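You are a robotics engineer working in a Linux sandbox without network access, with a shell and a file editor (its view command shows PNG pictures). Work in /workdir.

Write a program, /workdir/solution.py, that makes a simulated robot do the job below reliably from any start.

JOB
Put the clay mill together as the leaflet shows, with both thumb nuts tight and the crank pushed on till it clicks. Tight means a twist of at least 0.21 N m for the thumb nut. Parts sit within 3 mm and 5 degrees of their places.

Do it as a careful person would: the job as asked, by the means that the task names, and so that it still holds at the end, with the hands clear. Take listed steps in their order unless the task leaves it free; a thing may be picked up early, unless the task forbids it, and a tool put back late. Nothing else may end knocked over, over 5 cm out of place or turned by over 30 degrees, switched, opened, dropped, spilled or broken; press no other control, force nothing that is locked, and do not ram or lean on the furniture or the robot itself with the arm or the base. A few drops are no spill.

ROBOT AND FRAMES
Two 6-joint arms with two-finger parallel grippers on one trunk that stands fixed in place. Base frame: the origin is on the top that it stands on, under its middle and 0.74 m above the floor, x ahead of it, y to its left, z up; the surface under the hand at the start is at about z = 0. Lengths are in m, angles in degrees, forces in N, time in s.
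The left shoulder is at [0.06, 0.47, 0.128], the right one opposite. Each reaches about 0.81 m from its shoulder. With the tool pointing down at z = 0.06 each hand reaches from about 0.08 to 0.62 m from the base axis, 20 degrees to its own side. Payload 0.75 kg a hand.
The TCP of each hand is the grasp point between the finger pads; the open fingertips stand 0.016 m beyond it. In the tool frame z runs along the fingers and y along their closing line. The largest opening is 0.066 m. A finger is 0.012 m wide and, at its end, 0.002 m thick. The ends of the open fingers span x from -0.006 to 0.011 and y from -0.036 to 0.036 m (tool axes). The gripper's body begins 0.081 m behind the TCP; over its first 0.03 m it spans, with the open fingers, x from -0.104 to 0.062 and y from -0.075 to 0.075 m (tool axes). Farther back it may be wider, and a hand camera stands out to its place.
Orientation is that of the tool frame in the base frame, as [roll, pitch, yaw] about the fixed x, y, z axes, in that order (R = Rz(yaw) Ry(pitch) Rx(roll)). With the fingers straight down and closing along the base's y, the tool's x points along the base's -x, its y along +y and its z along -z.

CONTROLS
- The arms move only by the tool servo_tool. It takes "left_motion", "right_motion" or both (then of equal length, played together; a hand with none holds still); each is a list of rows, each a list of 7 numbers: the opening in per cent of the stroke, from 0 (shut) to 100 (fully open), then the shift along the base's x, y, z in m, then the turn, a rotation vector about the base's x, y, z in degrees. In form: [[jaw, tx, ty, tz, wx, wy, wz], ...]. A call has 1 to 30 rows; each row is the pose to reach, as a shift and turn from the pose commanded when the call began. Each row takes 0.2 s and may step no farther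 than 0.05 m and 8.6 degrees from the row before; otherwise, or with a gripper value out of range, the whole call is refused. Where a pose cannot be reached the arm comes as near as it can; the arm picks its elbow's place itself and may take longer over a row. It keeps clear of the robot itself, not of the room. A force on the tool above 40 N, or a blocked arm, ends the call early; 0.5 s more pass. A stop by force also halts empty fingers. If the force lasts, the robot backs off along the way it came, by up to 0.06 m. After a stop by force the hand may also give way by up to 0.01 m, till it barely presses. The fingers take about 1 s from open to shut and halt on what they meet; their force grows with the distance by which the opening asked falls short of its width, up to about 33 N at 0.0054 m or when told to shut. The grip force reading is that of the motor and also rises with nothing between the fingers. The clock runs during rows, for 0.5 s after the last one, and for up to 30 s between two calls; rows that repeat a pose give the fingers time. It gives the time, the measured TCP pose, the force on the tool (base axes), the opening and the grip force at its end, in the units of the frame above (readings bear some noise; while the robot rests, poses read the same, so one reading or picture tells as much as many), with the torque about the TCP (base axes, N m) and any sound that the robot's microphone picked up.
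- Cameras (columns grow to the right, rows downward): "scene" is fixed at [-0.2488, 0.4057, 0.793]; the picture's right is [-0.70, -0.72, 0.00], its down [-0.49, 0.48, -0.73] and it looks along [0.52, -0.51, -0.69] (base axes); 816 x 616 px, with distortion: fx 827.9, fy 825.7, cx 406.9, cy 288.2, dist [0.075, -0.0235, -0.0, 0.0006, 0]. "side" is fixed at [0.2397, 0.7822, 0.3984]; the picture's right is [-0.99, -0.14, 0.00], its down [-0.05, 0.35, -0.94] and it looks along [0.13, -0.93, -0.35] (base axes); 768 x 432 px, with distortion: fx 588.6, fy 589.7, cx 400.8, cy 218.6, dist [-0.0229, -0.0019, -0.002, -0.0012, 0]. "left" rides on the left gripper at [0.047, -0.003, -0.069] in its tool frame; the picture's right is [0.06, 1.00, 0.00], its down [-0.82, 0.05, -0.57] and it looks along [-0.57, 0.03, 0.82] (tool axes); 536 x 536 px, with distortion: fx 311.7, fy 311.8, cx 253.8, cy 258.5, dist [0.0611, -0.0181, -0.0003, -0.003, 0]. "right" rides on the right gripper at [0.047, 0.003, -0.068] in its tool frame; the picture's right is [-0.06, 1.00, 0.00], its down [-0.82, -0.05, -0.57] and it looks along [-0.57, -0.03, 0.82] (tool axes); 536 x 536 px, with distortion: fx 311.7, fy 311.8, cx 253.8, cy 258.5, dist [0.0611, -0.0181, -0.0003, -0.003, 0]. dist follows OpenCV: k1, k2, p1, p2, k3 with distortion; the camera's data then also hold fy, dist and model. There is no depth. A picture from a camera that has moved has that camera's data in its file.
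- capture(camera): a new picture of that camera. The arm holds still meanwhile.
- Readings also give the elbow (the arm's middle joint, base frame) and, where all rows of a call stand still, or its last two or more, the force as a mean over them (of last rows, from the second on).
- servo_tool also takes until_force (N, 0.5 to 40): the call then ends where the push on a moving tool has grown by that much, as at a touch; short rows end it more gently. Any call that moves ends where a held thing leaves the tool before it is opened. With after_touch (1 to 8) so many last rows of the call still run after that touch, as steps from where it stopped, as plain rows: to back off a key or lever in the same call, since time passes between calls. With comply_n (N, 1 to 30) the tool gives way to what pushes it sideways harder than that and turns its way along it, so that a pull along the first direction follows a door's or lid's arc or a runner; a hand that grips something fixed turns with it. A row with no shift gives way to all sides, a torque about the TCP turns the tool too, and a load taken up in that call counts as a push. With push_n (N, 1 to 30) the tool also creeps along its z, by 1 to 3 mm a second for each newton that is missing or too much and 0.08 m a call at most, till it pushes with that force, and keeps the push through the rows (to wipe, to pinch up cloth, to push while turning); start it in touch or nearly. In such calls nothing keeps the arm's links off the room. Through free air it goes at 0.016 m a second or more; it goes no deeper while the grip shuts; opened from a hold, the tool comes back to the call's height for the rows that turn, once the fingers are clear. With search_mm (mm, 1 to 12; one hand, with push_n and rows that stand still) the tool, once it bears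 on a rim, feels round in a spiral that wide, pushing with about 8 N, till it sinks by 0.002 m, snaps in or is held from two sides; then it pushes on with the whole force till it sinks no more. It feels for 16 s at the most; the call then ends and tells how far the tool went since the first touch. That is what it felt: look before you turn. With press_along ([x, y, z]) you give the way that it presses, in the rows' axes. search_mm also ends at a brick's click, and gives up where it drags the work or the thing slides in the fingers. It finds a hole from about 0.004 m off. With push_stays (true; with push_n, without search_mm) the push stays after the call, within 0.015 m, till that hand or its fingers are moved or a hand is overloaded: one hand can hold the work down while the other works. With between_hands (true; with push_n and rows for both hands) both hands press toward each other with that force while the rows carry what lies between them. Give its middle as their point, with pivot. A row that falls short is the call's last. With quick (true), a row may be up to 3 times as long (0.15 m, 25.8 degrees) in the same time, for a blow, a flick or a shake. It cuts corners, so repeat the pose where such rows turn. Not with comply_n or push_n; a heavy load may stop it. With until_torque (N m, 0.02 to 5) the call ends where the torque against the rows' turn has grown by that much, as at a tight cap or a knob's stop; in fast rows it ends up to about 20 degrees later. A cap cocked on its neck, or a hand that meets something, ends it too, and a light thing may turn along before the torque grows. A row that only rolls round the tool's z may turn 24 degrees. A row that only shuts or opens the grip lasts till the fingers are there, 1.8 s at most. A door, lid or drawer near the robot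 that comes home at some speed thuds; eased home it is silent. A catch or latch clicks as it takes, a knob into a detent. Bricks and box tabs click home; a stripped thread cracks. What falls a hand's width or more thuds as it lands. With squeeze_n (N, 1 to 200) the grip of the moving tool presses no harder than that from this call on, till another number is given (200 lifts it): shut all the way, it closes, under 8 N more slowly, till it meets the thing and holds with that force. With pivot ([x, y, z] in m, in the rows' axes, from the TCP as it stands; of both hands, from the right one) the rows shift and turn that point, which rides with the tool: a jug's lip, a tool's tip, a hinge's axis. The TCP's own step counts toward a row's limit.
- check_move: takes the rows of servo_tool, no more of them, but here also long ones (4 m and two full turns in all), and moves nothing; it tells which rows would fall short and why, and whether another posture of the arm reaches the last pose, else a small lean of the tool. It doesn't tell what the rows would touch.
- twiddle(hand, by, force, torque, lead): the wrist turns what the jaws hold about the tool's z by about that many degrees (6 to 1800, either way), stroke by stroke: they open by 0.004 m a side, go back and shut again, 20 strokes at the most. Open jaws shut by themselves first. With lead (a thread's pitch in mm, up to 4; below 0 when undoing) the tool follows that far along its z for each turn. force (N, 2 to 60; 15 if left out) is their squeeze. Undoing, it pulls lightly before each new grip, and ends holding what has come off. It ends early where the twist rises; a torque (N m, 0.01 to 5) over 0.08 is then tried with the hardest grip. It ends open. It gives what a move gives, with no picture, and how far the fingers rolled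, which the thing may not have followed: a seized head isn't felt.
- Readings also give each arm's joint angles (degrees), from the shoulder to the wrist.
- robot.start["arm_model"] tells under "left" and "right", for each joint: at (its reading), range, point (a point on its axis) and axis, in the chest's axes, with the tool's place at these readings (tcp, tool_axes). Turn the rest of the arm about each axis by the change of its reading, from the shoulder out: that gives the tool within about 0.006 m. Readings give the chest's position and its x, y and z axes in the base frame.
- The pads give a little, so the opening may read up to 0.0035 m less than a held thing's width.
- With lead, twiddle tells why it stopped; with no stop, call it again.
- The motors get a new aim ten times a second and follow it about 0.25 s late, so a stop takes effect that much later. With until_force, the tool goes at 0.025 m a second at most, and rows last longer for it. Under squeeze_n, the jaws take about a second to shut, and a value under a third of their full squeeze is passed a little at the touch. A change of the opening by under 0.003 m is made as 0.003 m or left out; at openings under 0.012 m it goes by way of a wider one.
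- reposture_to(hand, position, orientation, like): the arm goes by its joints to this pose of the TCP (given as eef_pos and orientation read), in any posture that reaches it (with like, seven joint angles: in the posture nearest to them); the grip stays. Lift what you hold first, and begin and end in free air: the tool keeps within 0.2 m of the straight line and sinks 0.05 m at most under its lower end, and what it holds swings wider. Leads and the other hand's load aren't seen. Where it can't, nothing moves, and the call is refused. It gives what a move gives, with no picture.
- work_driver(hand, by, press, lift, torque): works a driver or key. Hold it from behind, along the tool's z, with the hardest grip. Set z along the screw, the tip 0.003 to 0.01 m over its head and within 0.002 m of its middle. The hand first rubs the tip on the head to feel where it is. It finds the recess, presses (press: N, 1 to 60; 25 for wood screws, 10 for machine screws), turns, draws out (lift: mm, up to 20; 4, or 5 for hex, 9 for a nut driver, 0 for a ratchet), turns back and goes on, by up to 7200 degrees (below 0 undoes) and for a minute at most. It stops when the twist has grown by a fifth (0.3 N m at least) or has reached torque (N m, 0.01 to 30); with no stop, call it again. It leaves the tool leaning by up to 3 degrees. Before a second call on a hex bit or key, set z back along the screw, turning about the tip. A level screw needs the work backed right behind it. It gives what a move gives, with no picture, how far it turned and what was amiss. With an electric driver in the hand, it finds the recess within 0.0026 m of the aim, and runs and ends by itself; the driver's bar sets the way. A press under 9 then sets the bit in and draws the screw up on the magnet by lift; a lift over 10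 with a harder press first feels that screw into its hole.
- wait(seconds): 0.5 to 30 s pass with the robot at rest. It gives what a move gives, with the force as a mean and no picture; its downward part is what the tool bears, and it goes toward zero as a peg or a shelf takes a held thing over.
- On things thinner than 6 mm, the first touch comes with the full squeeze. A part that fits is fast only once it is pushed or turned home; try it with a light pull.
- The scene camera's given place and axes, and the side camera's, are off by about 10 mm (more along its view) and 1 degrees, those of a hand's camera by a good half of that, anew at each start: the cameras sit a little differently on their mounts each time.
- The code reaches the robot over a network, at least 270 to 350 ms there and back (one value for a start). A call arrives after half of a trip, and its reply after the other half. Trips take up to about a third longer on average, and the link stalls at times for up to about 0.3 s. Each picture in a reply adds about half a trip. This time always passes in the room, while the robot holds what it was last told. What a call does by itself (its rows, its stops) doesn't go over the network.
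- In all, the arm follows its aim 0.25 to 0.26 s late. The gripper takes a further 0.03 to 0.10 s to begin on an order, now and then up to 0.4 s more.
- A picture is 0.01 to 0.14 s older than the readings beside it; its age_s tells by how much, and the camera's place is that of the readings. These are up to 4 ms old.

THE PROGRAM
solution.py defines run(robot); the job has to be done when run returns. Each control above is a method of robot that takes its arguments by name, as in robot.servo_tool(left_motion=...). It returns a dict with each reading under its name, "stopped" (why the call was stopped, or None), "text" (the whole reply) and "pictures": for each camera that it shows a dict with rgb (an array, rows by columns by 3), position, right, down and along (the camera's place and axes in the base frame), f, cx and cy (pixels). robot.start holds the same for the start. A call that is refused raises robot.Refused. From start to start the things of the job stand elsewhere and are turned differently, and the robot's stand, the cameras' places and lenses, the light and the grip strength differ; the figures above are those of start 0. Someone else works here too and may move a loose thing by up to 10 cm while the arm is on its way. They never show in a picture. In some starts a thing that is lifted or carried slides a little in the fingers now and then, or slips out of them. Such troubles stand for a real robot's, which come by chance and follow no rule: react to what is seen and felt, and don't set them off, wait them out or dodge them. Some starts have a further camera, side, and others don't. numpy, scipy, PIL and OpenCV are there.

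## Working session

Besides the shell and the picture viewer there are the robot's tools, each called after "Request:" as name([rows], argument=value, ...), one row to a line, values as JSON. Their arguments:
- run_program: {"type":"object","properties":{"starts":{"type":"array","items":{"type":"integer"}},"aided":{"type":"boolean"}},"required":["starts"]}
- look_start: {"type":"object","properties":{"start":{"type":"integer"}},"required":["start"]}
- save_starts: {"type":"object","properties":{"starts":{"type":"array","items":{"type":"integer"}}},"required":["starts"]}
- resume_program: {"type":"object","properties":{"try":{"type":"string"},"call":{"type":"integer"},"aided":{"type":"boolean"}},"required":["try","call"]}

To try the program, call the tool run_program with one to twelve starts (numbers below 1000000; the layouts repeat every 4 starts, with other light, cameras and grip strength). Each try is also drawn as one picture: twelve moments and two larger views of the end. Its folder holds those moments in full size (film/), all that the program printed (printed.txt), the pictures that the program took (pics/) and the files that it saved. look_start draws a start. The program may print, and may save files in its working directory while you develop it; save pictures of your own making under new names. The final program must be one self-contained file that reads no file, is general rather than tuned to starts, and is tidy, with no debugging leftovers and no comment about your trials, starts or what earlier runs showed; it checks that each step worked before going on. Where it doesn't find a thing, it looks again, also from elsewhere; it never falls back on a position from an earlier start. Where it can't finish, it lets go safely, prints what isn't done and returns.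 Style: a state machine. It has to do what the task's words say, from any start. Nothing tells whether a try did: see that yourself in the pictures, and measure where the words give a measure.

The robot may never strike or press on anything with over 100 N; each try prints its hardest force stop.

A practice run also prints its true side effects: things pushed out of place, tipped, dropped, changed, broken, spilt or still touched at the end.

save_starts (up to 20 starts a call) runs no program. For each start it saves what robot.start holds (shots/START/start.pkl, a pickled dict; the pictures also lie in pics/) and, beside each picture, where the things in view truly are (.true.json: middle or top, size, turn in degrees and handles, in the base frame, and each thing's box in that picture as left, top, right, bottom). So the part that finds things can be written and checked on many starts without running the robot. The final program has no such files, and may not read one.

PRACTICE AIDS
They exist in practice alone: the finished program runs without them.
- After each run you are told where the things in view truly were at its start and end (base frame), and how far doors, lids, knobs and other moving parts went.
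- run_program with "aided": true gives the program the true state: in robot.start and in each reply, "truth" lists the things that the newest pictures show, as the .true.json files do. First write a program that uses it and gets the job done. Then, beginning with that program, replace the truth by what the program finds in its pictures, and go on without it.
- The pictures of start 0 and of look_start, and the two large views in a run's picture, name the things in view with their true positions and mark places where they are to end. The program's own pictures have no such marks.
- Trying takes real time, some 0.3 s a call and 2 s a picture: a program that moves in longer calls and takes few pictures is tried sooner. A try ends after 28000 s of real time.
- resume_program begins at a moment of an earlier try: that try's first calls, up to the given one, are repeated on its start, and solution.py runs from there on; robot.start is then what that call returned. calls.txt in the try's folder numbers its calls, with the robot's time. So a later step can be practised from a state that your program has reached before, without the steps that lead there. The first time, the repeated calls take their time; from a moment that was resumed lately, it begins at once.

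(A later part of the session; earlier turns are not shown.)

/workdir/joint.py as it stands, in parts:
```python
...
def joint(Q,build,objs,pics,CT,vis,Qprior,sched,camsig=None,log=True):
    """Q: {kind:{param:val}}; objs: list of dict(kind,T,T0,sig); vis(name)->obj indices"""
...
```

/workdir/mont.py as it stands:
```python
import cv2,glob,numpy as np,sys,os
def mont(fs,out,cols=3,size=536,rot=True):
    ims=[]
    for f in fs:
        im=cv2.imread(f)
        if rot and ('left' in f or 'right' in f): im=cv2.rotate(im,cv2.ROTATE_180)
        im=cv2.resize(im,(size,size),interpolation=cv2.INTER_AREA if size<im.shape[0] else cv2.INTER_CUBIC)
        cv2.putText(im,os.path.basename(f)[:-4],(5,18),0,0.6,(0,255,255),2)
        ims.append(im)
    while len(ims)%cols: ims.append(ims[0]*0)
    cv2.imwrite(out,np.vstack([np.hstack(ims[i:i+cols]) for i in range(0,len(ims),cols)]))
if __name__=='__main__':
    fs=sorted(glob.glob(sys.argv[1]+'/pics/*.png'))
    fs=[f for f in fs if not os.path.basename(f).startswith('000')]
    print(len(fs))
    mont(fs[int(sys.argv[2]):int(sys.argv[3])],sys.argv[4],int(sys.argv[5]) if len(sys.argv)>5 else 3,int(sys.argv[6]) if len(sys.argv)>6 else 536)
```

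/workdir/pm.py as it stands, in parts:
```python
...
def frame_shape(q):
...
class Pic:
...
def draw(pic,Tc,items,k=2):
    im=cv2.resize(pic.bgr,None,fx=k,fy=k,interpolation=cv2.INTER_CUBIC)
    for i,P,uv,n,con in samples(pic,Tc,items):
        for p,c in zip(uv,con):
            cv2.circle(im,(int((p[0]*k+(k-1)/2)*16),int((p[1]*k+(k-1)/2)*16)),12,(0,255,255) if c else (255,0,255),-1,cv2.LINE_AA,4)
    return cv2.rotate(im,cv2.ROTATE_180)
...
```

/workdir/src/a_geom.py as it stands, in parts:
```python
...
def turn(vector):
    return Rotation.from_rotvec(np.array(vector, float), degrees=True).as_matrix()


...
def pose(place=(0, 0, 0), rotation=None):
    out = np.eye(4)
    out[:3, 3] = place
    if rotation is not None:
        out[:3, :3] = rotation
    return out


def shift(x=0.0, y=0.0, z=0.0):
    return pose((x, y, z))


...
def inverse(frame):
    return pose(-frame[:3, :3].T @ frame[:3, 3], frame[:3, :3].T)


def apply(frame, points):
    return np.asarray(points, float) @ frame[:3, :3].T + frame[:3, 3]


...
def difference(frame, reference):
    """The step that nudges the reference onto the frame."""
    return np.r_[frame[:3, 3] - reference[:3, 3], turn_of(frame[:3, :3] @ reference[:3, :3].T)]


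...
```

Request:
run_program(starts=[1])

```text
start 1: the program ran to its end; ended at 168 s after 151 calls; force stops 0; side effects: none; picture: runs/006_start1/film.png
truly, at the start (base frame, m): brass bearing middle [0.15, 0.116, 0.011], turned -64.0 degrees; middle bearing middle [0.221, 0.222, 0.019], turned -113.0 degrees; top bearing middle [0.286, 0.373, 0.016], turned -80.0 degrees; bridge bar middle [0.412, 0.182, 0.006], turned -65.0 degrees; brass bearing middle [0.279, 0.148, 0.011], turned -116.0 degrees; middle bearing middle [0.296, 0.226, 0.019], turned -101.0 degrees; top bearing middle [0.226, 0.311, 0.016], turned -86.0 degrees; bridge bar middle [0.379, 0.242, 0.006], turned -78.0 degrees; drive roller middle [0.199, -0.317, 0.026], turned -14.0 degrees; top roller middle [0.281, -0.327, 0.026], turned 166.0 degrees; feed guide middle [0.447, -0.34, 0.009], turned -85.0 degrees; thumb nut middle [0.345, 0.298, 0.007], turned -67.0 degrees; thumb nut middle [0.432, 0.317, 0.007], turned -96.0 degrees; crank middle [0.436, -0.129, 0.01], turned -12.0 degrees; roller rest middle [0.241, -0.317, 0.014], turned -104.0 degrees; header sign middle [0.225, -0.695, 0.044], turned 0.0 degrees
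truly, at the end (base frame, m): brass bearing middle [0.15, 0.116, 0.011], turned -64.0 degrees; middle bearing middle [0.221, 0.222, 0.019], turned -113.0 degrees; top bearing middle [0.286, 0.373, 0.016], turned -80.0 degrees; bridge bar middle [0.412, 0.182, 0.006], turned -65.0 degrees; brass bearing middle [0.279, 0.148, 0.011], turned -116.0 degrees; middle bearing middle [0.296, 0.226, 0.019], turned -101.0 degrees; top bearing middle [0.226, 0.311, 0.016], turned -86.0 degrees; bridge bar middle [0.379, 0.242, 0.006], turned -78.0 degrees; drive roller middle [0.199, -0.317, 0.026], turned -14.0 degrees; top roller middle [0.281, -0.327, 0.026], turned 166.0 degrees; feed guide middle [0.447, -0.34, 0.009], turned -85.0 degrees; thumb nut middle [0.345, 0.298, 0.007], turned -67.0 degrees; thumb nut middle [0.432, 0.317, 0.007], turned -96.0 degrees; crank middle [0.436, -0.129, 0.01], turned -12.0 degrees; pegged heart middle [0.284, 0.501, 0.016], turned -92.0 degrees; pegged star middle [0.343, 0.501, 0.016], turned -97.0 degrees
.8 -0.7 -1.5] [-2.7987  1.3022 -0.0682] F [3.5, 6.9, 1.2] w 0.0296 None []
right t 132.3 cmd [ 0.2685 -0.0915  0.2   ] err [-2.6 -3.6 -1.2] [-2.7987  1.3022 -0.0682] F [0.1, -1.2, -1.7] w 0.0296 None []
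right t 134.0 cmd [ 0.2685 -0.0915  0.2005] err [-2.6 -3.1 -0.4] [-2.5989  1.2021 -0.0728] F [0.1, -1.3, -2.5] w 0.0296 None []
right t 135.6 cmd [ 0.2685 -0.0915  0.201 ] err [-2.5 -3.  -0.5] [-2.4989  1.202  -0.0738] F [-1.1, -1.2, -2.0] w 0.0296 None []
right t 137.3 cmd [ 0.2685 -0.0915  0.2015] err [-2.4 -3.   0.1] [-2.499  1.102 -0.076] F [-0.9, -2.8, -2.3] w 0.0296 None []
right t 139.1 cmd [ 0.2685 -0.0915  0.2025] err [-2.3 -2.9 -0.4] [-2.499  1.102 -0.076] F [-0.6, -2.8, -2.7] w 0.0296 None []
right t 140.8 cmd [ 0.2685 -0.0915  0.2035] err [-2.1 -2.9  0.4] [-2.399   1.1019 -0.0769] F [-1.5, -1.5, -1.8] w 0.0296 None []
right t 142.5 cmd [ 0.2685 -0.0915  0.2045] err [-2.  -2.8  0.8] [-2.3991  1.0019 -0.079 ] F [-1.7, -3.7, -3.1] w 0.0296 None []
right t 144.2 cmd [ 0.2685 -0.0915  0.2055] err [-2.1 -2.7  1.3] [-2.2991  1.0019 -0.0799] F [-0.9, -2.3, -2.5] w 0.0296 None []
right t 145.9 cmd [ 0.2685 -0.0915  0.205 ] err [-2.1 -2.6  2.1] [-2.2991  1.0019 -0.0799] F [-1.1, -2.2, -2.4] w 0.0296 None []
right t 147.6 cmd [ 0.2685 -0.0915  0.2045] err [-2.  -2.5  2.8] [-2.2991  1.0019 -0.0799] F [0.7, -0.6, -0.6] w 0.0296 None []
right t 149.3 cmd [ 0.2685 -0.0915  0.2035] err [-2.  -2.4  3.9] [-2.2991  1.0019 -0.0799] F [0.1, 0.4, -0.1] w 0.0296 None []
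right t 150.9 cmd [ 0.2685 -0.0915  0.2025] err [-1.3 -1.7  4.7] [-1.9992  0.9017 -0.0843] F [1.1, 2.5, 1.6] w 0.0296 None []
right t 152.7 cmd [ 0.2685 -0.0915  0.2015] err [-1.4 -1.8  5.4] [-2.0992  0.9017 -0.0835] F [1.6, 1.6, 2.2] w 0.0296 None []
right t 154.5 cmd [ 0.2685 -0.0915  0.2005] err [-1.5 -2.   4.3] [-2.0992  0.9017 -0.0835] F [0.7, 4.0, 2.5] w 0.0296 None []
right t 156.2 cmd [ 0.2685 -0.0915  0.1995] err [-1.5 -2.1  5.1] [-2.0992  0.9017 -0.0835] F [2.3, 3.7, 2.5] w 0.0296 None []
right t 158.0 cmd [ 0.2685 -0.0915  0.1975] err [-1.6 -2.   5.1] [-2.1992  0.9018 -0.0827] F [1.6, 3.6, 2.1] w 0.0296 None []
right t 159.7 cmd [ 0.2685 -0.0915  0.1955] err [-1.9 -2.2  4.3] [-2.1992  0.9018 -0.0827] F [2.5, 3.4, 2.0] w 0.0296 None []
right t 161.4 cmd [ 0.2685 -0.0915  0.1985] err [-2.1 -2.9  1.2] [-2.3991  1.0019 -0.079 ] F [-0.8, -0.9, -1.9] w 0.0296 None []
[0.2665, -0.0943, 0.2001] [0.1, -1.2, -1.3]
[0.2664, -0.0945, 0.2004] [0.5, -0.7, -1.3]
[0.2664, -0.0945, 0.2006] [-1.1, 0.3, -0.1]
```

```bash
cd /workdir; R=$(ls -d runs/* | tail -1); echo $R; tail -56 $R/printed.txt | cut -c1-150; python3 mont.py $R 10 18 v/a.png; python3 mont.py $R 0 10 v/b.png 5 400
```

```text
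runs/006_start1
left t 68.4 cmd [0.3  0.35 0.25] err [ 0.4 -1.1  2.4] [-0.5021 -0.3974 -0.6017] F [1.1, -0.2, 0.6] w 0.0659 None []
right t 74.2 cmd [ 0.27 -0.09  0.2 ] err [ 0.  -1.8 -1. ] [-2.4999  1.2998  0.0284] F [2.8, 6.7, 1.2] w 0.0296 None []
right t 75.9 cmd [ 0.2705 -0.09    0.2   ] err [-0.6 -1.9 -0.9] [-2.4999  1.2998  0.0284] F [4.0, 7.0, 1.8] w 0.0296 None []
right t 77.6 cmd [ 0.271 -0.09   0.2  ] err [-1.2 -2.  -0.7] [-2.3999  1.2998  0.0272] F [2.8, 6.2, 1.1] w 0.0296 None []
right t 79.3 cmd [ 0.2715 -0.09    0.2   ] err [-1.8 -2.1 -0.5] [-2.3999  1.1998  0.0251] F [1.5, 2.7, -0.2] w 0.0296 None []
right t 81.0 cmd [ 0.2725 -0.09    0.2   ] err [-2.7 -2.1 -0.3] [-2.3999  1.1998  0.0251] F [-0.2, -0.3, -0.6] w 0.0296 None []
right t 82.6 cmd [ 0.2735 -0.09    0.2   ] err [-3.6 -2.1  0. ] [-2.2999  1.1998  0.0241] F [1.3, 1.9, 0.0] w 0.0296 None []
right t 84.5 cmd [ 0.2745 -0.09    0.2   ] err [-3.5 -2.8  0.4] [-2.2989  1.2018 -0.0759] F [-0.1, 0.6, 0.0] w 0.0296 None []
right t 86.2 cmd [ 0.2755 -0.09    0.2   ] err [-3.6 -3.4  0.4] [-2.1989  1.2018 -0.0769] F [-0.8, -0.4, -1.3] w 0.0296 None []
right t 88.0 cmd [ 0.275 -0.09   0.2  ] err [-3.  -3.3  0.7] [-2.1989  1.2018 -0.0769] F [0.1, 0.3, -0.7] w 0.0296 None []
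right t 89.6 cmd [ 0.2745 -0.09    0.2   ] err [-2.1 -3.1  1.1] [-2.099   1.1017 -0.0798] F [0.0, 0.1, -1.4] w 0.0296 None []
right t 91.4 cmd [ 0.2735 -0.09    0.2   ] err [-1.  -3.1  1.3] [-2.099   1.1017 -0.0798] F [0.4, -0.4, -1.2] w 0.0296 None []
right t 93.1 cmd [ 0.2725 -0.09    0.2   ] err [ 0.  -3.   1.5] [-2.099   1.1017 -0.0798] F [2.1, 3.2, 1.1] w 0.0296 None []
right t 94.8 cmd [ 0.2715 -0.09    0.2   ] err [ 0.6 -2.9  1.5] [-2.098   1.1035 -0.1798] F [2.9, 5.0, 1.6] w 0.0296 None []
right t 96.5 cmd [ 0.2705 -0.09    0.2   ] err [-0.3 -2.6  0.3] [-2.1978  1.2037 -0.1769] F [4.0, 4.7, 2.2] w 0.0296 None []
right t 98.3 cmd [ 0.2695 -0.09    0.2   ] err [ 0.5 -2.7  0.4] [-2.1989  1.2018 -0.0769] F [2.8, 4.4, 1.7] w 0.0296 None []
right t 99.9 cmd [ 0.2675 -0.09    0.2   ] err [ 0.3 -2.4 -1.2] [-2.3976  1.304  -0.1727] F [3.4, 6.1, 2.5] w 0.0296 None []
right t 101.7 cmd [ 0.2655 -0.09    0.2   ] err [ 0.6 -2.4 -2. ] [-2.4976  1.3042 -0.1716] F [3.1, 5.3, 2.3] w 0.0296 None []
right t 103.4 cmd [ 0.2685 -0.09    0.2   ] err [-2.4 -2.5 -1.8] [-2.3988  1.3019 -0.0728] F [1.2, 1.6, -0.7] w 0.0296 None []
right t 105.1 cmd [ 0.2685 -0.0895  0.2   ] err [-2.4 -3.  -1.5] [-2.3988  1.3019 -0.0728] F [0.8, 2.8, 0.1] w 0.0296 None []
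right t 106.8 cmd [ 0.2685 -0.089   0.2   ] err [-2.  -2.9 -0.3] [-2.1989  1.2018 -0.0769] F [-1.1, -2.2, -2.7] w 0.0296 None []
right t 108.4 cmd [ 0.2685 -0.0885  0.2   ] err [-2.  -3.3  0.1] [-2.1989  1.2018 -0.0769] F [-1.5, -1.1, -3.2] w 0.0296 None []
right t 110.1 cmd [ 0.2685 -0.0875  0.2   ] err [-1.5 -3.5  2.1] [-1.8991  1.0016 -0.0834] F [-1.5, -3.0, -2.3] w 0.0296 None []
right t 111.9 cmd [ 0.2685 -0.0865  0.2   ] err [-2.2 -3.9  4.2] [-1.8992  0.9016 -0.0851] F [-2.4, -4.8, -3.0] w 0.0296 None []
right t 113.6 cmd [ 0.2685 -0.0855  0.2   ] err [-2.  -4.6  5.6] [-1.7993  0.8015 -0.0874] F [-2.7, -4.8, -1.7] w 0.0296 None []
right t 115.2 cmd [ 0.2685 -0.0845  0.2   ] err [-1.6 -4.4  5.5] [-1.7993  0.8015 -0.0874] F [-3.1, -6.2, -2.5] w 0.0296 None []
right t 116.9 cmd [ 0.2685 -0.085   0.2   ] err [-1.6 -3.7  5.7] [-1.7993  0.8015 -0.0874] F [-2.3, -5.5, -2.6] w 0.0296 None []
right t 118.7 cmd [ 0.2685 -0.0855  0.2   ] err [-1.5 -3.1  5.7] [-1.7993  0.8015 -0.0874] F [-1.3, -2.7, -0.4] w 0.0296 None []
right t 120.3 cmd [ 0.2685 -0.0865  0.2   ] err [-1.6 -2.1  5.7] [-1.7993  0.8015 -0.0874] F [0.6, 0.8, 1.2] w 0.0296 None []
right t 122.1 cmd [ 0.2685 -0.0875  0.2   ] err [-1.6 -1.2  5.5] [-1.8993  0.8016 -0.0867] F [1.9, 1.2, 1.8] w 0.0296 None []
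right t 123.8 cmd [ 0.2685 -0.0885  0.2   ] err [-2.2 -1.3  3.7] [-2.1991  1.0018 -0.0808] F [1.7, 4.4, 2.7] w 0.0296 None []
right t 125.5 cmd [ 0.2685 -0.0895  0.2   ] err [-2.5 -1.5  1.7] [-2.3999  1.0998  0.023 ] F [2.0, 4.6, 1.8] w 0.0296 None []
right t 127.2 cmd [ 0.2685 -0.0905  0.2   ] err [-2.4 -0.7  1.7] [-2.3999  1.0998  0.023 ] F [1.7, 4.6, 0.9] w 0.0296 None []
right t 128.9 cmd [ 0.2685 -0.0925  0.2   ] err [-2.6 -0.4 -1.5] [-2.7987  1.3022 -0.0682] F [2.8, 6.2, 1.9] w 0.0296 None []
right t 130.7 cmd [ 0.2685 -0.0945  0.2   ] err [-2.8 -0.7 -1.5] [-2.7987  1.3022 -0.0682] F [3.5, 6.9, 1.2] w 0.0296 None []
right t 132.3 cmd [ 0.2685 -0.0915  0.2   ] err [-2.6 -3.6 -1.2] [-2.7987  1.3022 -0.0682] F [0.1, -1.2, -1.7] w 0.0296 None []
right t 134.0 cmd [ 0.2685 -0.0915  0.2005] err [-2.6 -3.1 -0.4] [-2.5989  1.2021 -0.0728] F [0.1, -1.3, -2.5] w 0.0296 None []
right t 135.6 cmd [ 0.2685 -0.0915  0.201 ] err [-2.5 -3.  -0.5] [-2.4989  1.202  -0.0738] F [-1.1, -1.2, -2.0] w 0.0296 None []
right t 137.3 cmd [ 0.2685 -0.0915  0.2015] err [-2.4 -3.   0.1] [-2.499  1.102 -0.076] F [-0.9, -2.8, -2.3] w 0.0296 None []
right t 139.1 cmd [ 0.2685 -0.0915  0.2025] err [-2.3 -2.9 -0.4] [-2.499  1.102 -0.076] F [-0.6, -2.8, -2.7] w 0.0296 None []
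right t 140.8 cmd [ 0.2685 -0.0915  0.2035] err [-2.1 -2.9  0.4] [-2.399   1.1019 -0.0769] F [-1.5, -1.5, -1.8] w 0.0296 None []
right t 142.5 cmd [ 0.2685 -0.0915  0.2045] err [-2.  -2.8  0.8] [-2.3991  1.0019 -0.079 ] F [-1.7, -3.7, -3.1] w 0.0296 None []
right t 144.2 cmd [ 0.2685 -0.0915  0.2055] err [-2.1 -2.7  1.3] [-2.2991  1.0019 -0.0799] F [-0.9, -2.3, -2.5] w 0.0296 None []
right t 145.9 cmd [ 0.2685 -0.0915  0.205 ] err [-2.1 -2.6  2.1] [-2.2991  1.0019 -0.0799] F [-1.1, -2.2, -2.4] w 0.0296 None []
right t 147.6 cmd [ 0.2685 -0.0915  0.2045] err [-2.  -2.5  2.8] [-2.2991  1.0019 -0.0799] F [0.7, -0.6, -0.6] w 0.0296 None []
right t 149.3 cmd [ 0.2685 -0.0915  0.2035] err [-2.  -2.4  3.9] [-2.2991  1.0019 -0.0799] F [0.1, 0.4, -0.1] w 0.0296 None []
right t 150.9 cmd [ 0.2685 -0.0915  0.2025] err [-1.3 -1.7  4.7] [-1.9992  0.9017 -0.0843] F [1.1, 2.5, 1.6] w 0.0296 None []
right t 152.7 cmd [ 0.2685 -0.0915  0.2015] err [-1.4 -1.8  5.4] [-2.0992  0.9017 -0.0835] F [1.6, 1.6, 2.2] w 0.0296 None []
right t 154.5 cmd [ 0.2685 -0.0915  0.2005] err [-1.5 -2.   4.3] [-2.0992  0.9017 -0.0835] F [0.7, 4.0, 2.5] w 0.0296 None []
right t 156.2 cmd [ 0.2685 -0.0915  0.1995] err [-1.5 -2.1  5.1] [-2.0992  0.9017 -0.0835] F [2.3, 3.7, 2.5] w 0.0296 None []
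right t 158.0 cmd [ 0.2685 -0.0915  0.1975] err [-1.6 -2.   5.1] [-2.1992  0.9018 -0.0827] F [1.6, 3.6, 2.1] w 0.0296 None []
right t 159.7 cmd [ 0.2685 -0.0915  0.1955] err [-1.9 -2.2  4.3] [-2.1992  0.9018 -0.0827] F [2.5, 3.4, 2.0] w 0.0296 None []
right t 161.4 cmd [ 0.2685 -0.0915  0.1985] err [-2.1 -2.9  1.2] [-2.3991  1.0019 -0.079 ] F [-0.8, -0.9, -1.9] w 0.0296 None []
[0.2665, -0.0943, 0.2001] [0.1, -1.2, -1.3]
[0.2664, -0.0945, 0.2004] [0.5, -0.7, -1.3]
[0.2664, -0.0945, 0.2006] [-1.1, 0.3, -0.1]
70
70
```

View /workdir/v/a.png

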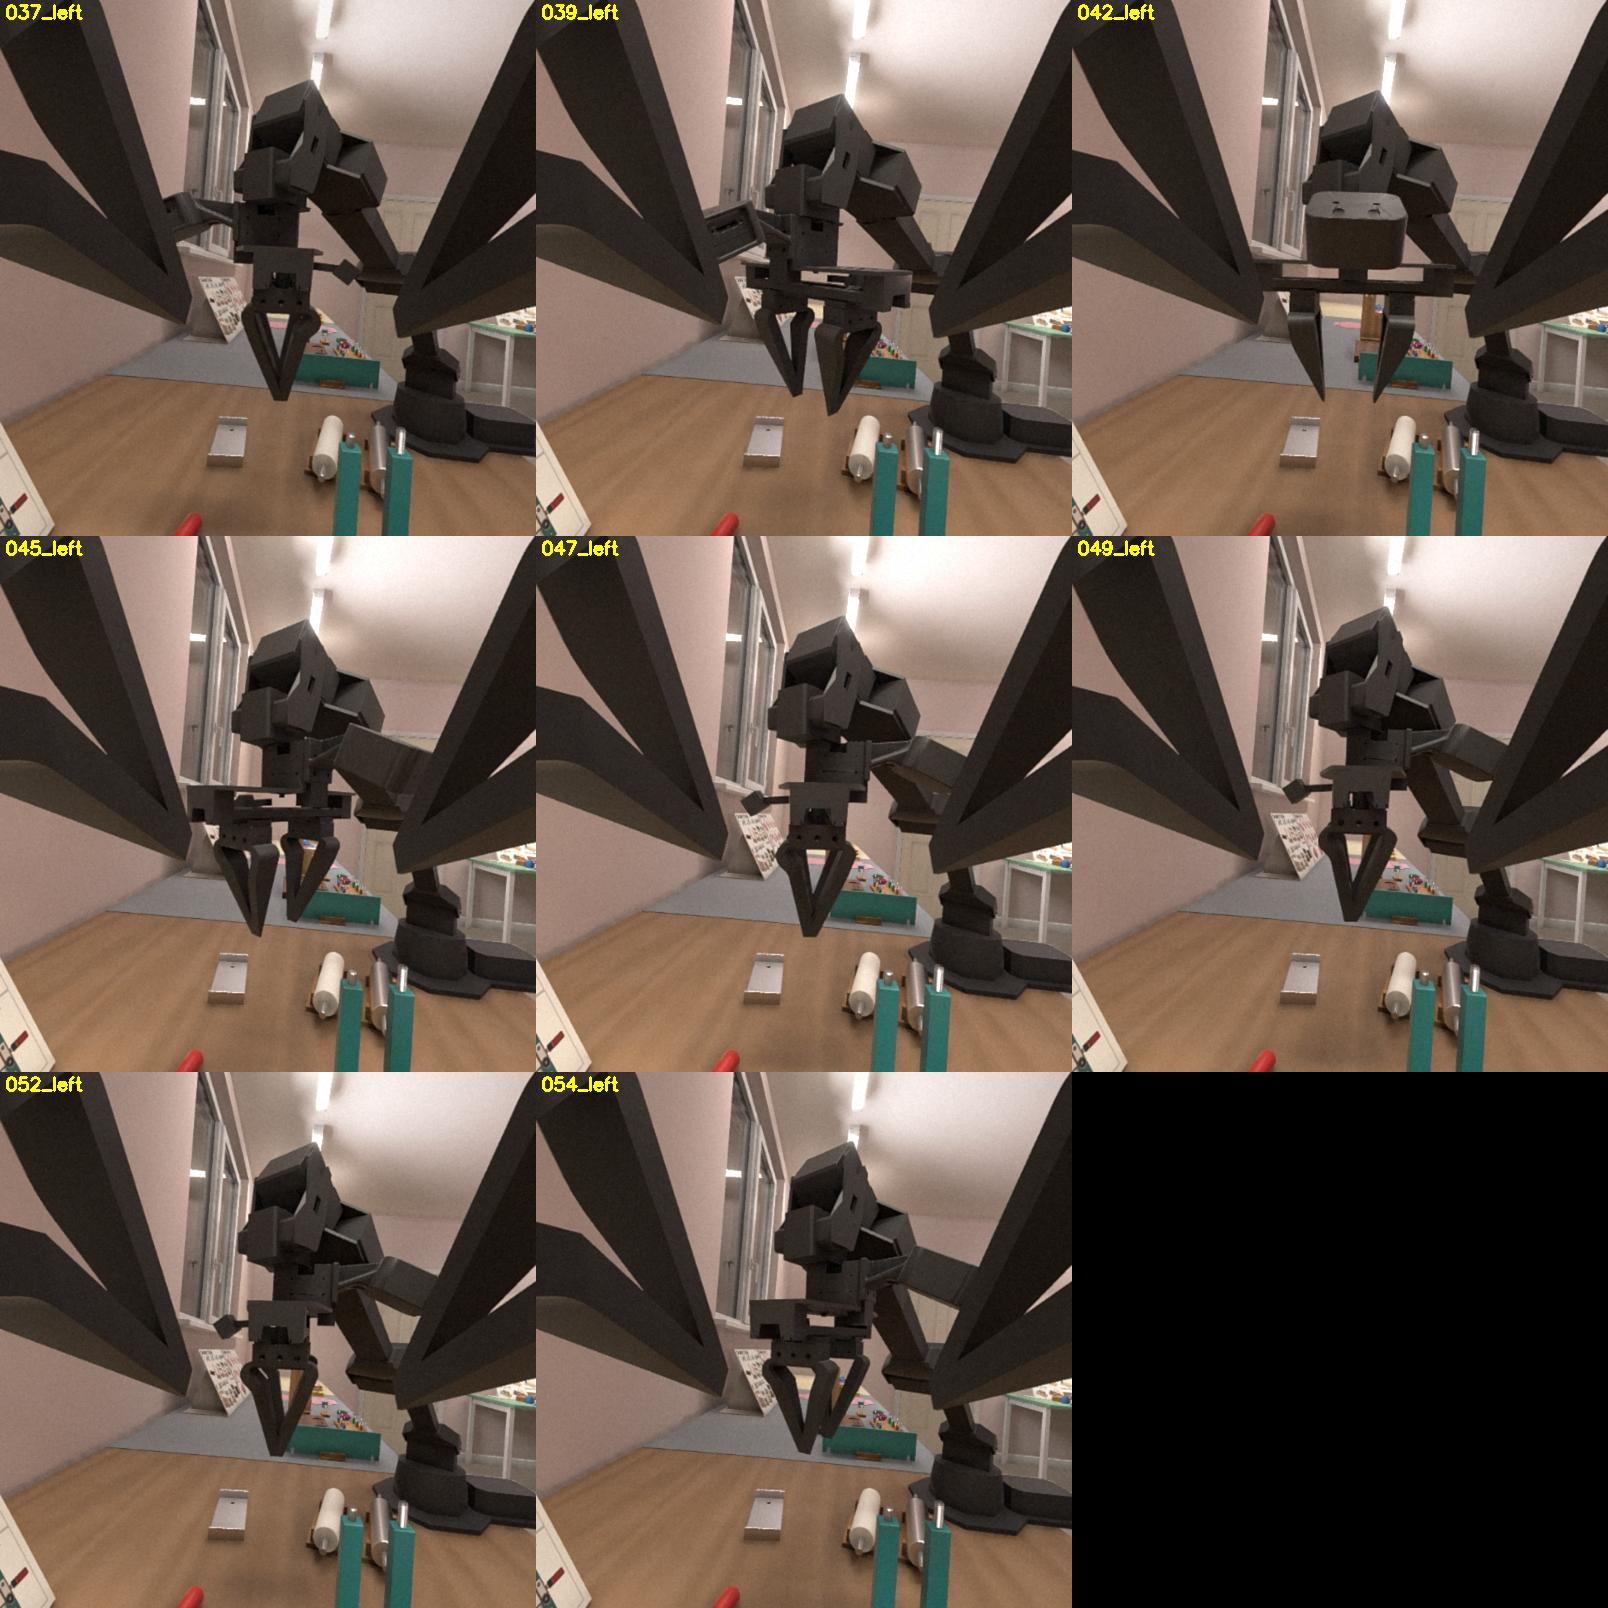

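View /workdir/v/b.png

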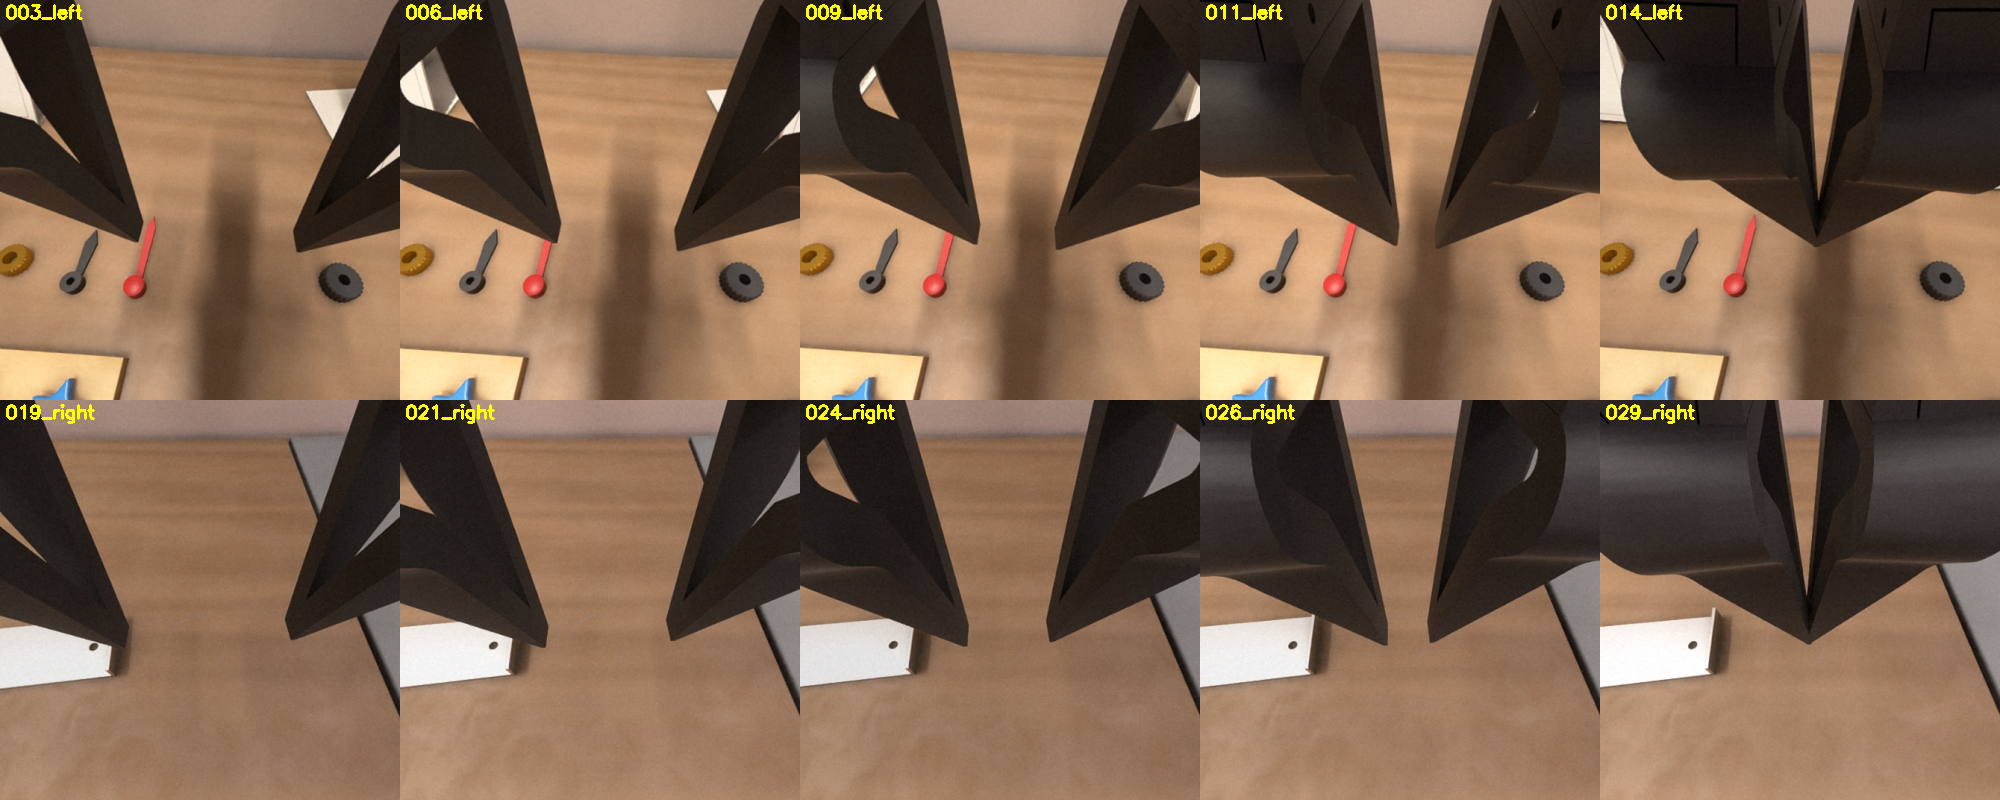

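```bash
cd /workdir; sed -n '15,40p' runs/006_start1/printed.txt | cut -c1-250; cat > meas7.py <<'E'
from joint import *
Q,CT,objs=pickle.load(open('m6.pkl','rb'))
Q={'frame':Q['frame']};S=frame_shape(Q['frame']);build=dict(frame=lambda q:S)
F=shift(280,-10,0);objs=[dict(kind='frame',T=F,T0=F,sig=[1e-3]*6)]
log=pickle.load(open('runs/006_start1/log.pkl','rb'))
ns=[l[3] for l in log if l[3]][18:]
Pic.dark=0.33
off=pose([-9.5,4.3,3.8],turn([.9,-1.4,-3.4]));pr={('frame',p):(0,0) for p in Q['frame']}
for k,n in enumerate(ns):
    p=Pic('runs/006_start1/pics/'+n);C={n:p.T@off}
    joint(Q,build,objs,{n:p},C,lambda n:[0],pr,([(8,5)]*5 if k==0 else [])+[(4,2)]*2+[(3,1.2)]*4,log=False)
    off=inverse(p.T)@C[n]
    tip=np.array([0,0,100.])
    if k==0: a0=apply(p.T,tip);b0=apply(C[n],tip);cv2.imwrite('v/a.png',draw(p,C[n],[(S,F)]))
    a=apply(p.T,tip)-a0;b=apply(C[n],tip)-b0
    print(n,a,b,'diff',b-a,difference(C[n],p.T)[3:])
E
export OPENBLAS_NUM_THREADS=1; time python3 meas7.py
```

```text
right t 38.9 cmd [ 0.37 -0.05  0.22] err [-1.4  0.  -6.3] [-1.3005  0.1966  0.3023] F [-4.6, -6.9, -3.4] w 0.0398 None []
left t 42.8 cmd [0.37 0.25 0.25] err [0.  2.8 1.8] [-0.1045  0.5721  0.0803] F [1.0, -0.1, 1.6] w 0.0659 None []
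left t 44.6 cmd [0.37   0.1066 0.29  ] err [-2.3     2.4956 -2.73  ] [-0.1154  1.2589 -0.4033] F [-4.4, 3.1, -1.1] w 0.0659 None []
right t 46.1 cmd [ 0.37 -0.05  0.22] err [-0.3  0.8 -4.2] [-0.8997 -0.1024  0.2992] F [-3.6, -5.2, -2.1] w 0.0398 None []
right t 49.3 cmd [ 0.37 -0.05  0.22] err [  0.    2.9 -17. ] [-1.3418  0.6399 -0.2939] F [8.1, 10.2, 3.9] w 0.0398 None []
right t 52.5 cmd [ 0.37 -0.05  0.22] err [ -1.    2.5 -13.2] [-0.9     0.9    -0.0071] F [5.3, 8.1, 3.8] w 0.0398 None []
right t 55.6 cmd [ 0.37 -0.05  0.22] err [-0.9  1.  -6.8] [-0.4931  1.0615 -0.1962] F [-4.7, -6.1, -3.1] w 0.0398 None []
right t 58.6 cmd [ 0.37 -0.05  0.22] err [-0.8  0.6 -3.5] [-0.6968  1.2018 -0.2927] F [-2.8, -3.6, -1.7] w 0.0398 None []
right t 60.1 cmd [ 0.37 -0.05  0.27] err [ -1.2  -0.1 -42.8] [-0.9966  1.3026 -0.2886] F [-2.4, -3.1, -1.0] w 0.0398 None []
    ['right hand out of reach, approached as far as the arm can: row 1 (row 1: the arm is stretched; short by 0.012 m and 0.0 degrees)']
RESYNC
right t 61.9 cmd [ 0.37 -0.05  0.27] err [ -1.5  -0.6 -42. ] [ 0.1101  1.8526 83.206 ] F [-0.3, -0.3, 0.0] w 0.0398 None []
    ['right hand out of reach, approached as far as the arm can: row 2 (row 2: the arm is stretched; short by 0.005 m and 7.0 degrees)']
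RESYNC
right t 64.0 cmd [ 0.37 -0.05  0.27] err [ -1.5  -0.9 -39.2] [  1.2898   1.236  152.4981] F [-0.7, -0.5, -0.6] w 0.0398 None []
    ['right hand out of reach, approached as far as the arm can: row 4 (row 4: the arm is stretched; short by 0.004 m and 7.0 degrees)']
RESYNC
left t 68.4 cmd [0.3  0.35 0.25] err [ 0.4 -1.1  2.4] [-0.5021 -0.3974 -0.6017] F [1.1, -0.2, 0.6] w 0.0659 None []
right t 74.2 cmd [ 0.27 -0.09  0.2 ] err [ 0.  -1.8 -1. ] [-2.4999  1.2998  0.0284] F [2.8, 6.7, 1.2] w 0.0296 None []
right t 75.9 cmd [ 0.2705 -0.09    0.2   ] err [-0.6 -1.9 -0.9] [-2.4999  1.2998  0.0284] F [4.0, 7.0, 1.8] w 0.0296 None []
right t 77.6 cmd [ 0.271 -0.09   0.2  ] err [-1.2 -2.  -0.7] [-2.3999  1.2998  0.0272] F [2.8, 6.2, 1.1] w 0.0296 None []
right t 79.3 cmd [ 0.2715 -0.09    0.2   ] err [-1.8 -2.1 -0.5] [-2.3999  1.1998  0.0251] F [1.5, 2.7, -0.2] w 0.0296 None []
right t 81.0 cmd [ 0.2725 -0.09    0.2   ] err [-2.7 -2.1 -0.3] [-2.3999  1.1998  0.0251] F [-0.2, -0.3, -0.6] w 0.0296 None []
right t 82.6 cmd [ 0.2735 -0.09    0.2   ] err [-3.6 -2.1  0. ] [-2.2999  1.1998  0.0241] F [1.3, 1.9, 0.0] w 0.0296 None []
right t 84.5 cmd [ 0.2745 -0.09    0.2   ] err [-3.5 -2.8  0.4] [-2.2989  1.2018 -0.0759] F [-0.1, 0.6, 0.0] w 0.0296 None []
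right t 86.2 cmd [ 0.2755 -0.09    0.2   ] err [-3.6 -3.4  0.4] [-2.1989  1.2018 -0.0769] F [-0.8, -0.4, -1.3] w 0.0296 None []
059_right [0. 0. 0.] [0. 0. 0.] diff [0. 0. 0.] [-2.69  1.62  2.14]
061_right [-0.09 -0.06  0.1 ] [-0.11 -0.08  0.13] diff [-0.02 -0.02  0.03] [-2.7   1.62  2.13]
063_right [-0.18 -0.13  0.21] [-0.21 -0.18  0.24] diff [-0.03 -0.05  0.04] [-2.69  1.61  2.13]
066_right [-0.16 -0.28  0.41] [-0.22 -0.22  0.5 ] diff [-0.06  0.06  0.08] [-2.7   1.62  2.13]
068_right [-0.26 -0.22  0.81] [-0.16 -0.18  0.83] diff [0.1  0.04 0.02] [-2.71  1.61  2.12]
070_right [-0.23 -0.26  1.13] [-0.1  -0.17  1.13] diff [0.13 0.09 0.01] [-2.7   1.6   2.12]
073_right [ 0.89 -0.98  1.14] [ 1.06 -0.75  1.3 ] diff [0.16 0.24 0.15] [-2.67  1.62  2.16]
075_right [ 2.11 -1.29  1.65] [ 2.2  -1.31  1.55] diff [ 0.1  -0.01 -0.09] [-2.65  1.62  2.14]
077_right [ 2.24 -1.13  1.86] [ 2.27 -1.23  1.77] diff [ 0.03 -0.09 -0.1 ] [-2.65  1.6   2.14]
080_right [ 2.37 -1.08  2.18] [ 2.45 -1.17  2.01] diff [ 0.08 -0.09 -0.17] [-2.64  1.64  2.14]
082_right [ 2.59 -1.19  2.29] [ 2.55 -1.08  2.24] diff [-0.05  0.11 -0.05] [-2.67  1.65  2.13]
084_right [ 2.61 -1.15  2.4 ] [ 2.48 -1.08  2.37] diff [-0.13  0.08 -0.03] [-2.68  1.64  2.13]
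087_right [ 2.2  -1.04  2.4 ] [ 1.97 -0.98  2.38] diff [-0.23  0.06 -0.01] [-2.7   1.57  2.12]
089_right [ 0.08 -0.9   1.24] [-0.09 -0.81  1.23] diff [-0.17  0.09 -0.01] [-2.67  1.53  2.14]
091_right [-0.02 -0.97  1.34] [ 0.05 -0.85  1.3 ] diff [ 0.06  0.12 -0.04] [-2.67  1.61  2.14]
094_right [-2.02 -0.34 -0.31] [-2.   -0.58 -0.13] diff [ 0.02 -0.24  0.18] [-2.67  1.64  2.11]
096_right [-4.29 -0.44 -1.05] [-4.03 -0.4  -0.94] diff [0.27 0.04 0.11] [-2.69  1.56  2.16]
098_right [-4.26 -0.52 -0.84] [-3.89 -0.4  -0.68] diff [0.37 0.12 0.16] [-2.69  1.62  2.14]
100_right [-4.02 -0.64 -0.42] [-3.72 -0.39 -0.38] diff [0.29 0.25 0.04] [-2.69  1.66  2.12]
103_right [-3.59  0.01  0.75] [-3.49  0.14  0.8 ] diff [0.1  0.13 0.05] [-2.74  1.59  2.15]
105_right [-3.56  0.08  1.16] [-3.56  0.24  1.16] diff [-0.01  0.16 -0.  ] [-2.74  1.53  2.16]
107_right [-3.05  0.85  3.17] [-2.9   1.03  3.06] diff [ 0.16  0.18 -0.11] [-2.71  1.59  2.15]
110_right [-3.29  1.91  6.55] [-3.02  1.68  6.12] diff [ 0.27 -0.23 -0.43] [-2.68  1.62  2.12]
112_right [-3.27  2.13  6.76] [-3.    1.89  6.42] diff [ 0.27 -0.24 -0.34] [-2.69  1.6   2.12]
114_right [-2.96  3.22  6.87] [-2.69  3.    6.73] diff [ 0.26 -0.22 -0.14] [-2.72  1.57  2.15]
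116_right [-2.94  3.34  7.08] [-2.58  3.14  6.75] diff [ 0.36 -0.2  -0.33] [-2.7   1.59  2.15]
119_right [-2.93  3.44  7.08] [-2.59  3.25  6.8 ] diff [ 0.34 -0.19 -0.28] [-2.72  1.58  2.15]
121_right [-2.94  3.41  6.98] [-2.66  3.22  6.66] diff [ 0.28 -0.19 -0.32] [-2.71  1.57  2.14]
123_right [-3.06  3.36  6.77] [-2.69  3.12  6.53] diff [ 0.36 -0.25 -0.24] [-2.72  1.57  2.15]
125_right [-3.52  1.77  4.34] [-3.37  1.86  4.46] diff [0.14 0.1  0.12] [-2.7   1.57  2.16]
128_right [-3.98  0.92  2.45] [-3.7   0.98  2.53] diff [0.28 0.06 0.08] [-2.68  1.63  2.15]
130_right [-3.87  0.73  2.45] [-3.77  0.73  2.56] diff [ 0.1  -0.    0.11] [-2.69  1.57  2.14]
132_right [-4.1  -1.23 -0.52] [-3.95 -1.22 -0.4 ] diff [0.14 0.01 0.12] [-2.72  1.6   2.14]
134_right [-4.48 -3.35 -0.5 ] [-4.28 -3.44 -0.36] diff [ 0.19 -0.09  0.14] [-2.66  1.63  2.12]
137_right [-4.32 -3.25 -0.07] [-4.11 -3.34 -0.  ] diff [ 0.21 -0.09  0.07] [-2.66  1.64  2.12]
139_right [-3.88 -2.81  0.9 ] [-3.83 -2.74  1.17] diff [0.06 0.07 0.28] [-2.7   1.6   2.15]
141_right [-3.83 -2.74  1.32] [-3.71 -2.66  1.53] diff [0.12 0.08 0.21] [-2.69  1.6   2.15]
143_right [-3.81 -2.71  2.64] [-3.68 -2.57  2.8 ] diff [0.12 0.14 0.16] [-2.7   1.59  2.15]
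145_right [-3.78 -2.66  3.15] [-3.75 -2.5   3.28] diff [0.03 0.16 0.12] [-2.71  1.55  2.15]
148_right [-3.45 -2.47  4.87] [-3.56 -2.37  5.09] diff [-0.11  0.1   0.23] [-2.72  1.56  2.17]
150_right [-3.48 -2.3   6.31] [-3.47 -2.21  6.34] diff [0.01 0.09 0.03] [-2.72  1.57  2.15]
152_right [-3.46 -2.56  8.02] [-3.38 -2.22  7.97] diff [ 0.08  0.34 -0.04] [-2.71  1.59  2.14]
154_right [-3.43 -2.41  8.33] [-3.29 -2.15  8.23] diff [ 0.13  0.26 -0.11] [-2.7   1.59  2.14]
157_right [-3.41 -2.37  8.55] [-3.2  -2.12  8.41] diff [ 0.21  0.25 -0.14] [-2.69  1.6   2.14]
159_right [-3.29 -2.35  8.56] [-3.25 -2.08  8.44] diff [ 0.03  0.27 -0.11] [-2.68  1.57  2.14]
161_right [-2.91 -1.44  8.15] [-2.68 -1.26  8.04] diff [ 0.23  0.18 -0.12] [-2.7   1.6   2.14]
163_right [-3.02 -1.47  7.95] [-2.6  -1.35  7.8 ] diff [ 0.42  0.12 -0.15] [-2.68  1.64  2.14]
165_right [-3.17 -1.46  5.62] [-2.71 -1.52  5.69] diff [ 0.47 -0.06  0.07] [-2.67  1.61  2.15]
168_right [-3.18 -1.59  5.51] [-2.71 -1.64  5.49] diff [ 0.47 -0.06 -0.03] [-2.67  1.61  2.16]
170_right [-3.   -1.63  3.41] [-2.9  -1.82  3.28] diff [ 0.1  -0.19 -0.12] [-2.67  1.61  2.13]
172_right [-3.36 -2.1   0.67] [-3.29 -2.06  0.71] diff [0.06 0.04 0.04] [-2.69  1.51  2.14]
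174_right [-3.65 -2.59  0.83] [-3.36 -2.58  0.84] diff [0.3  0.01 0.01] [-2.7   1.61  2.13]
real	0m3.095s
user	0m2.942s
sys	0m0.096s
```

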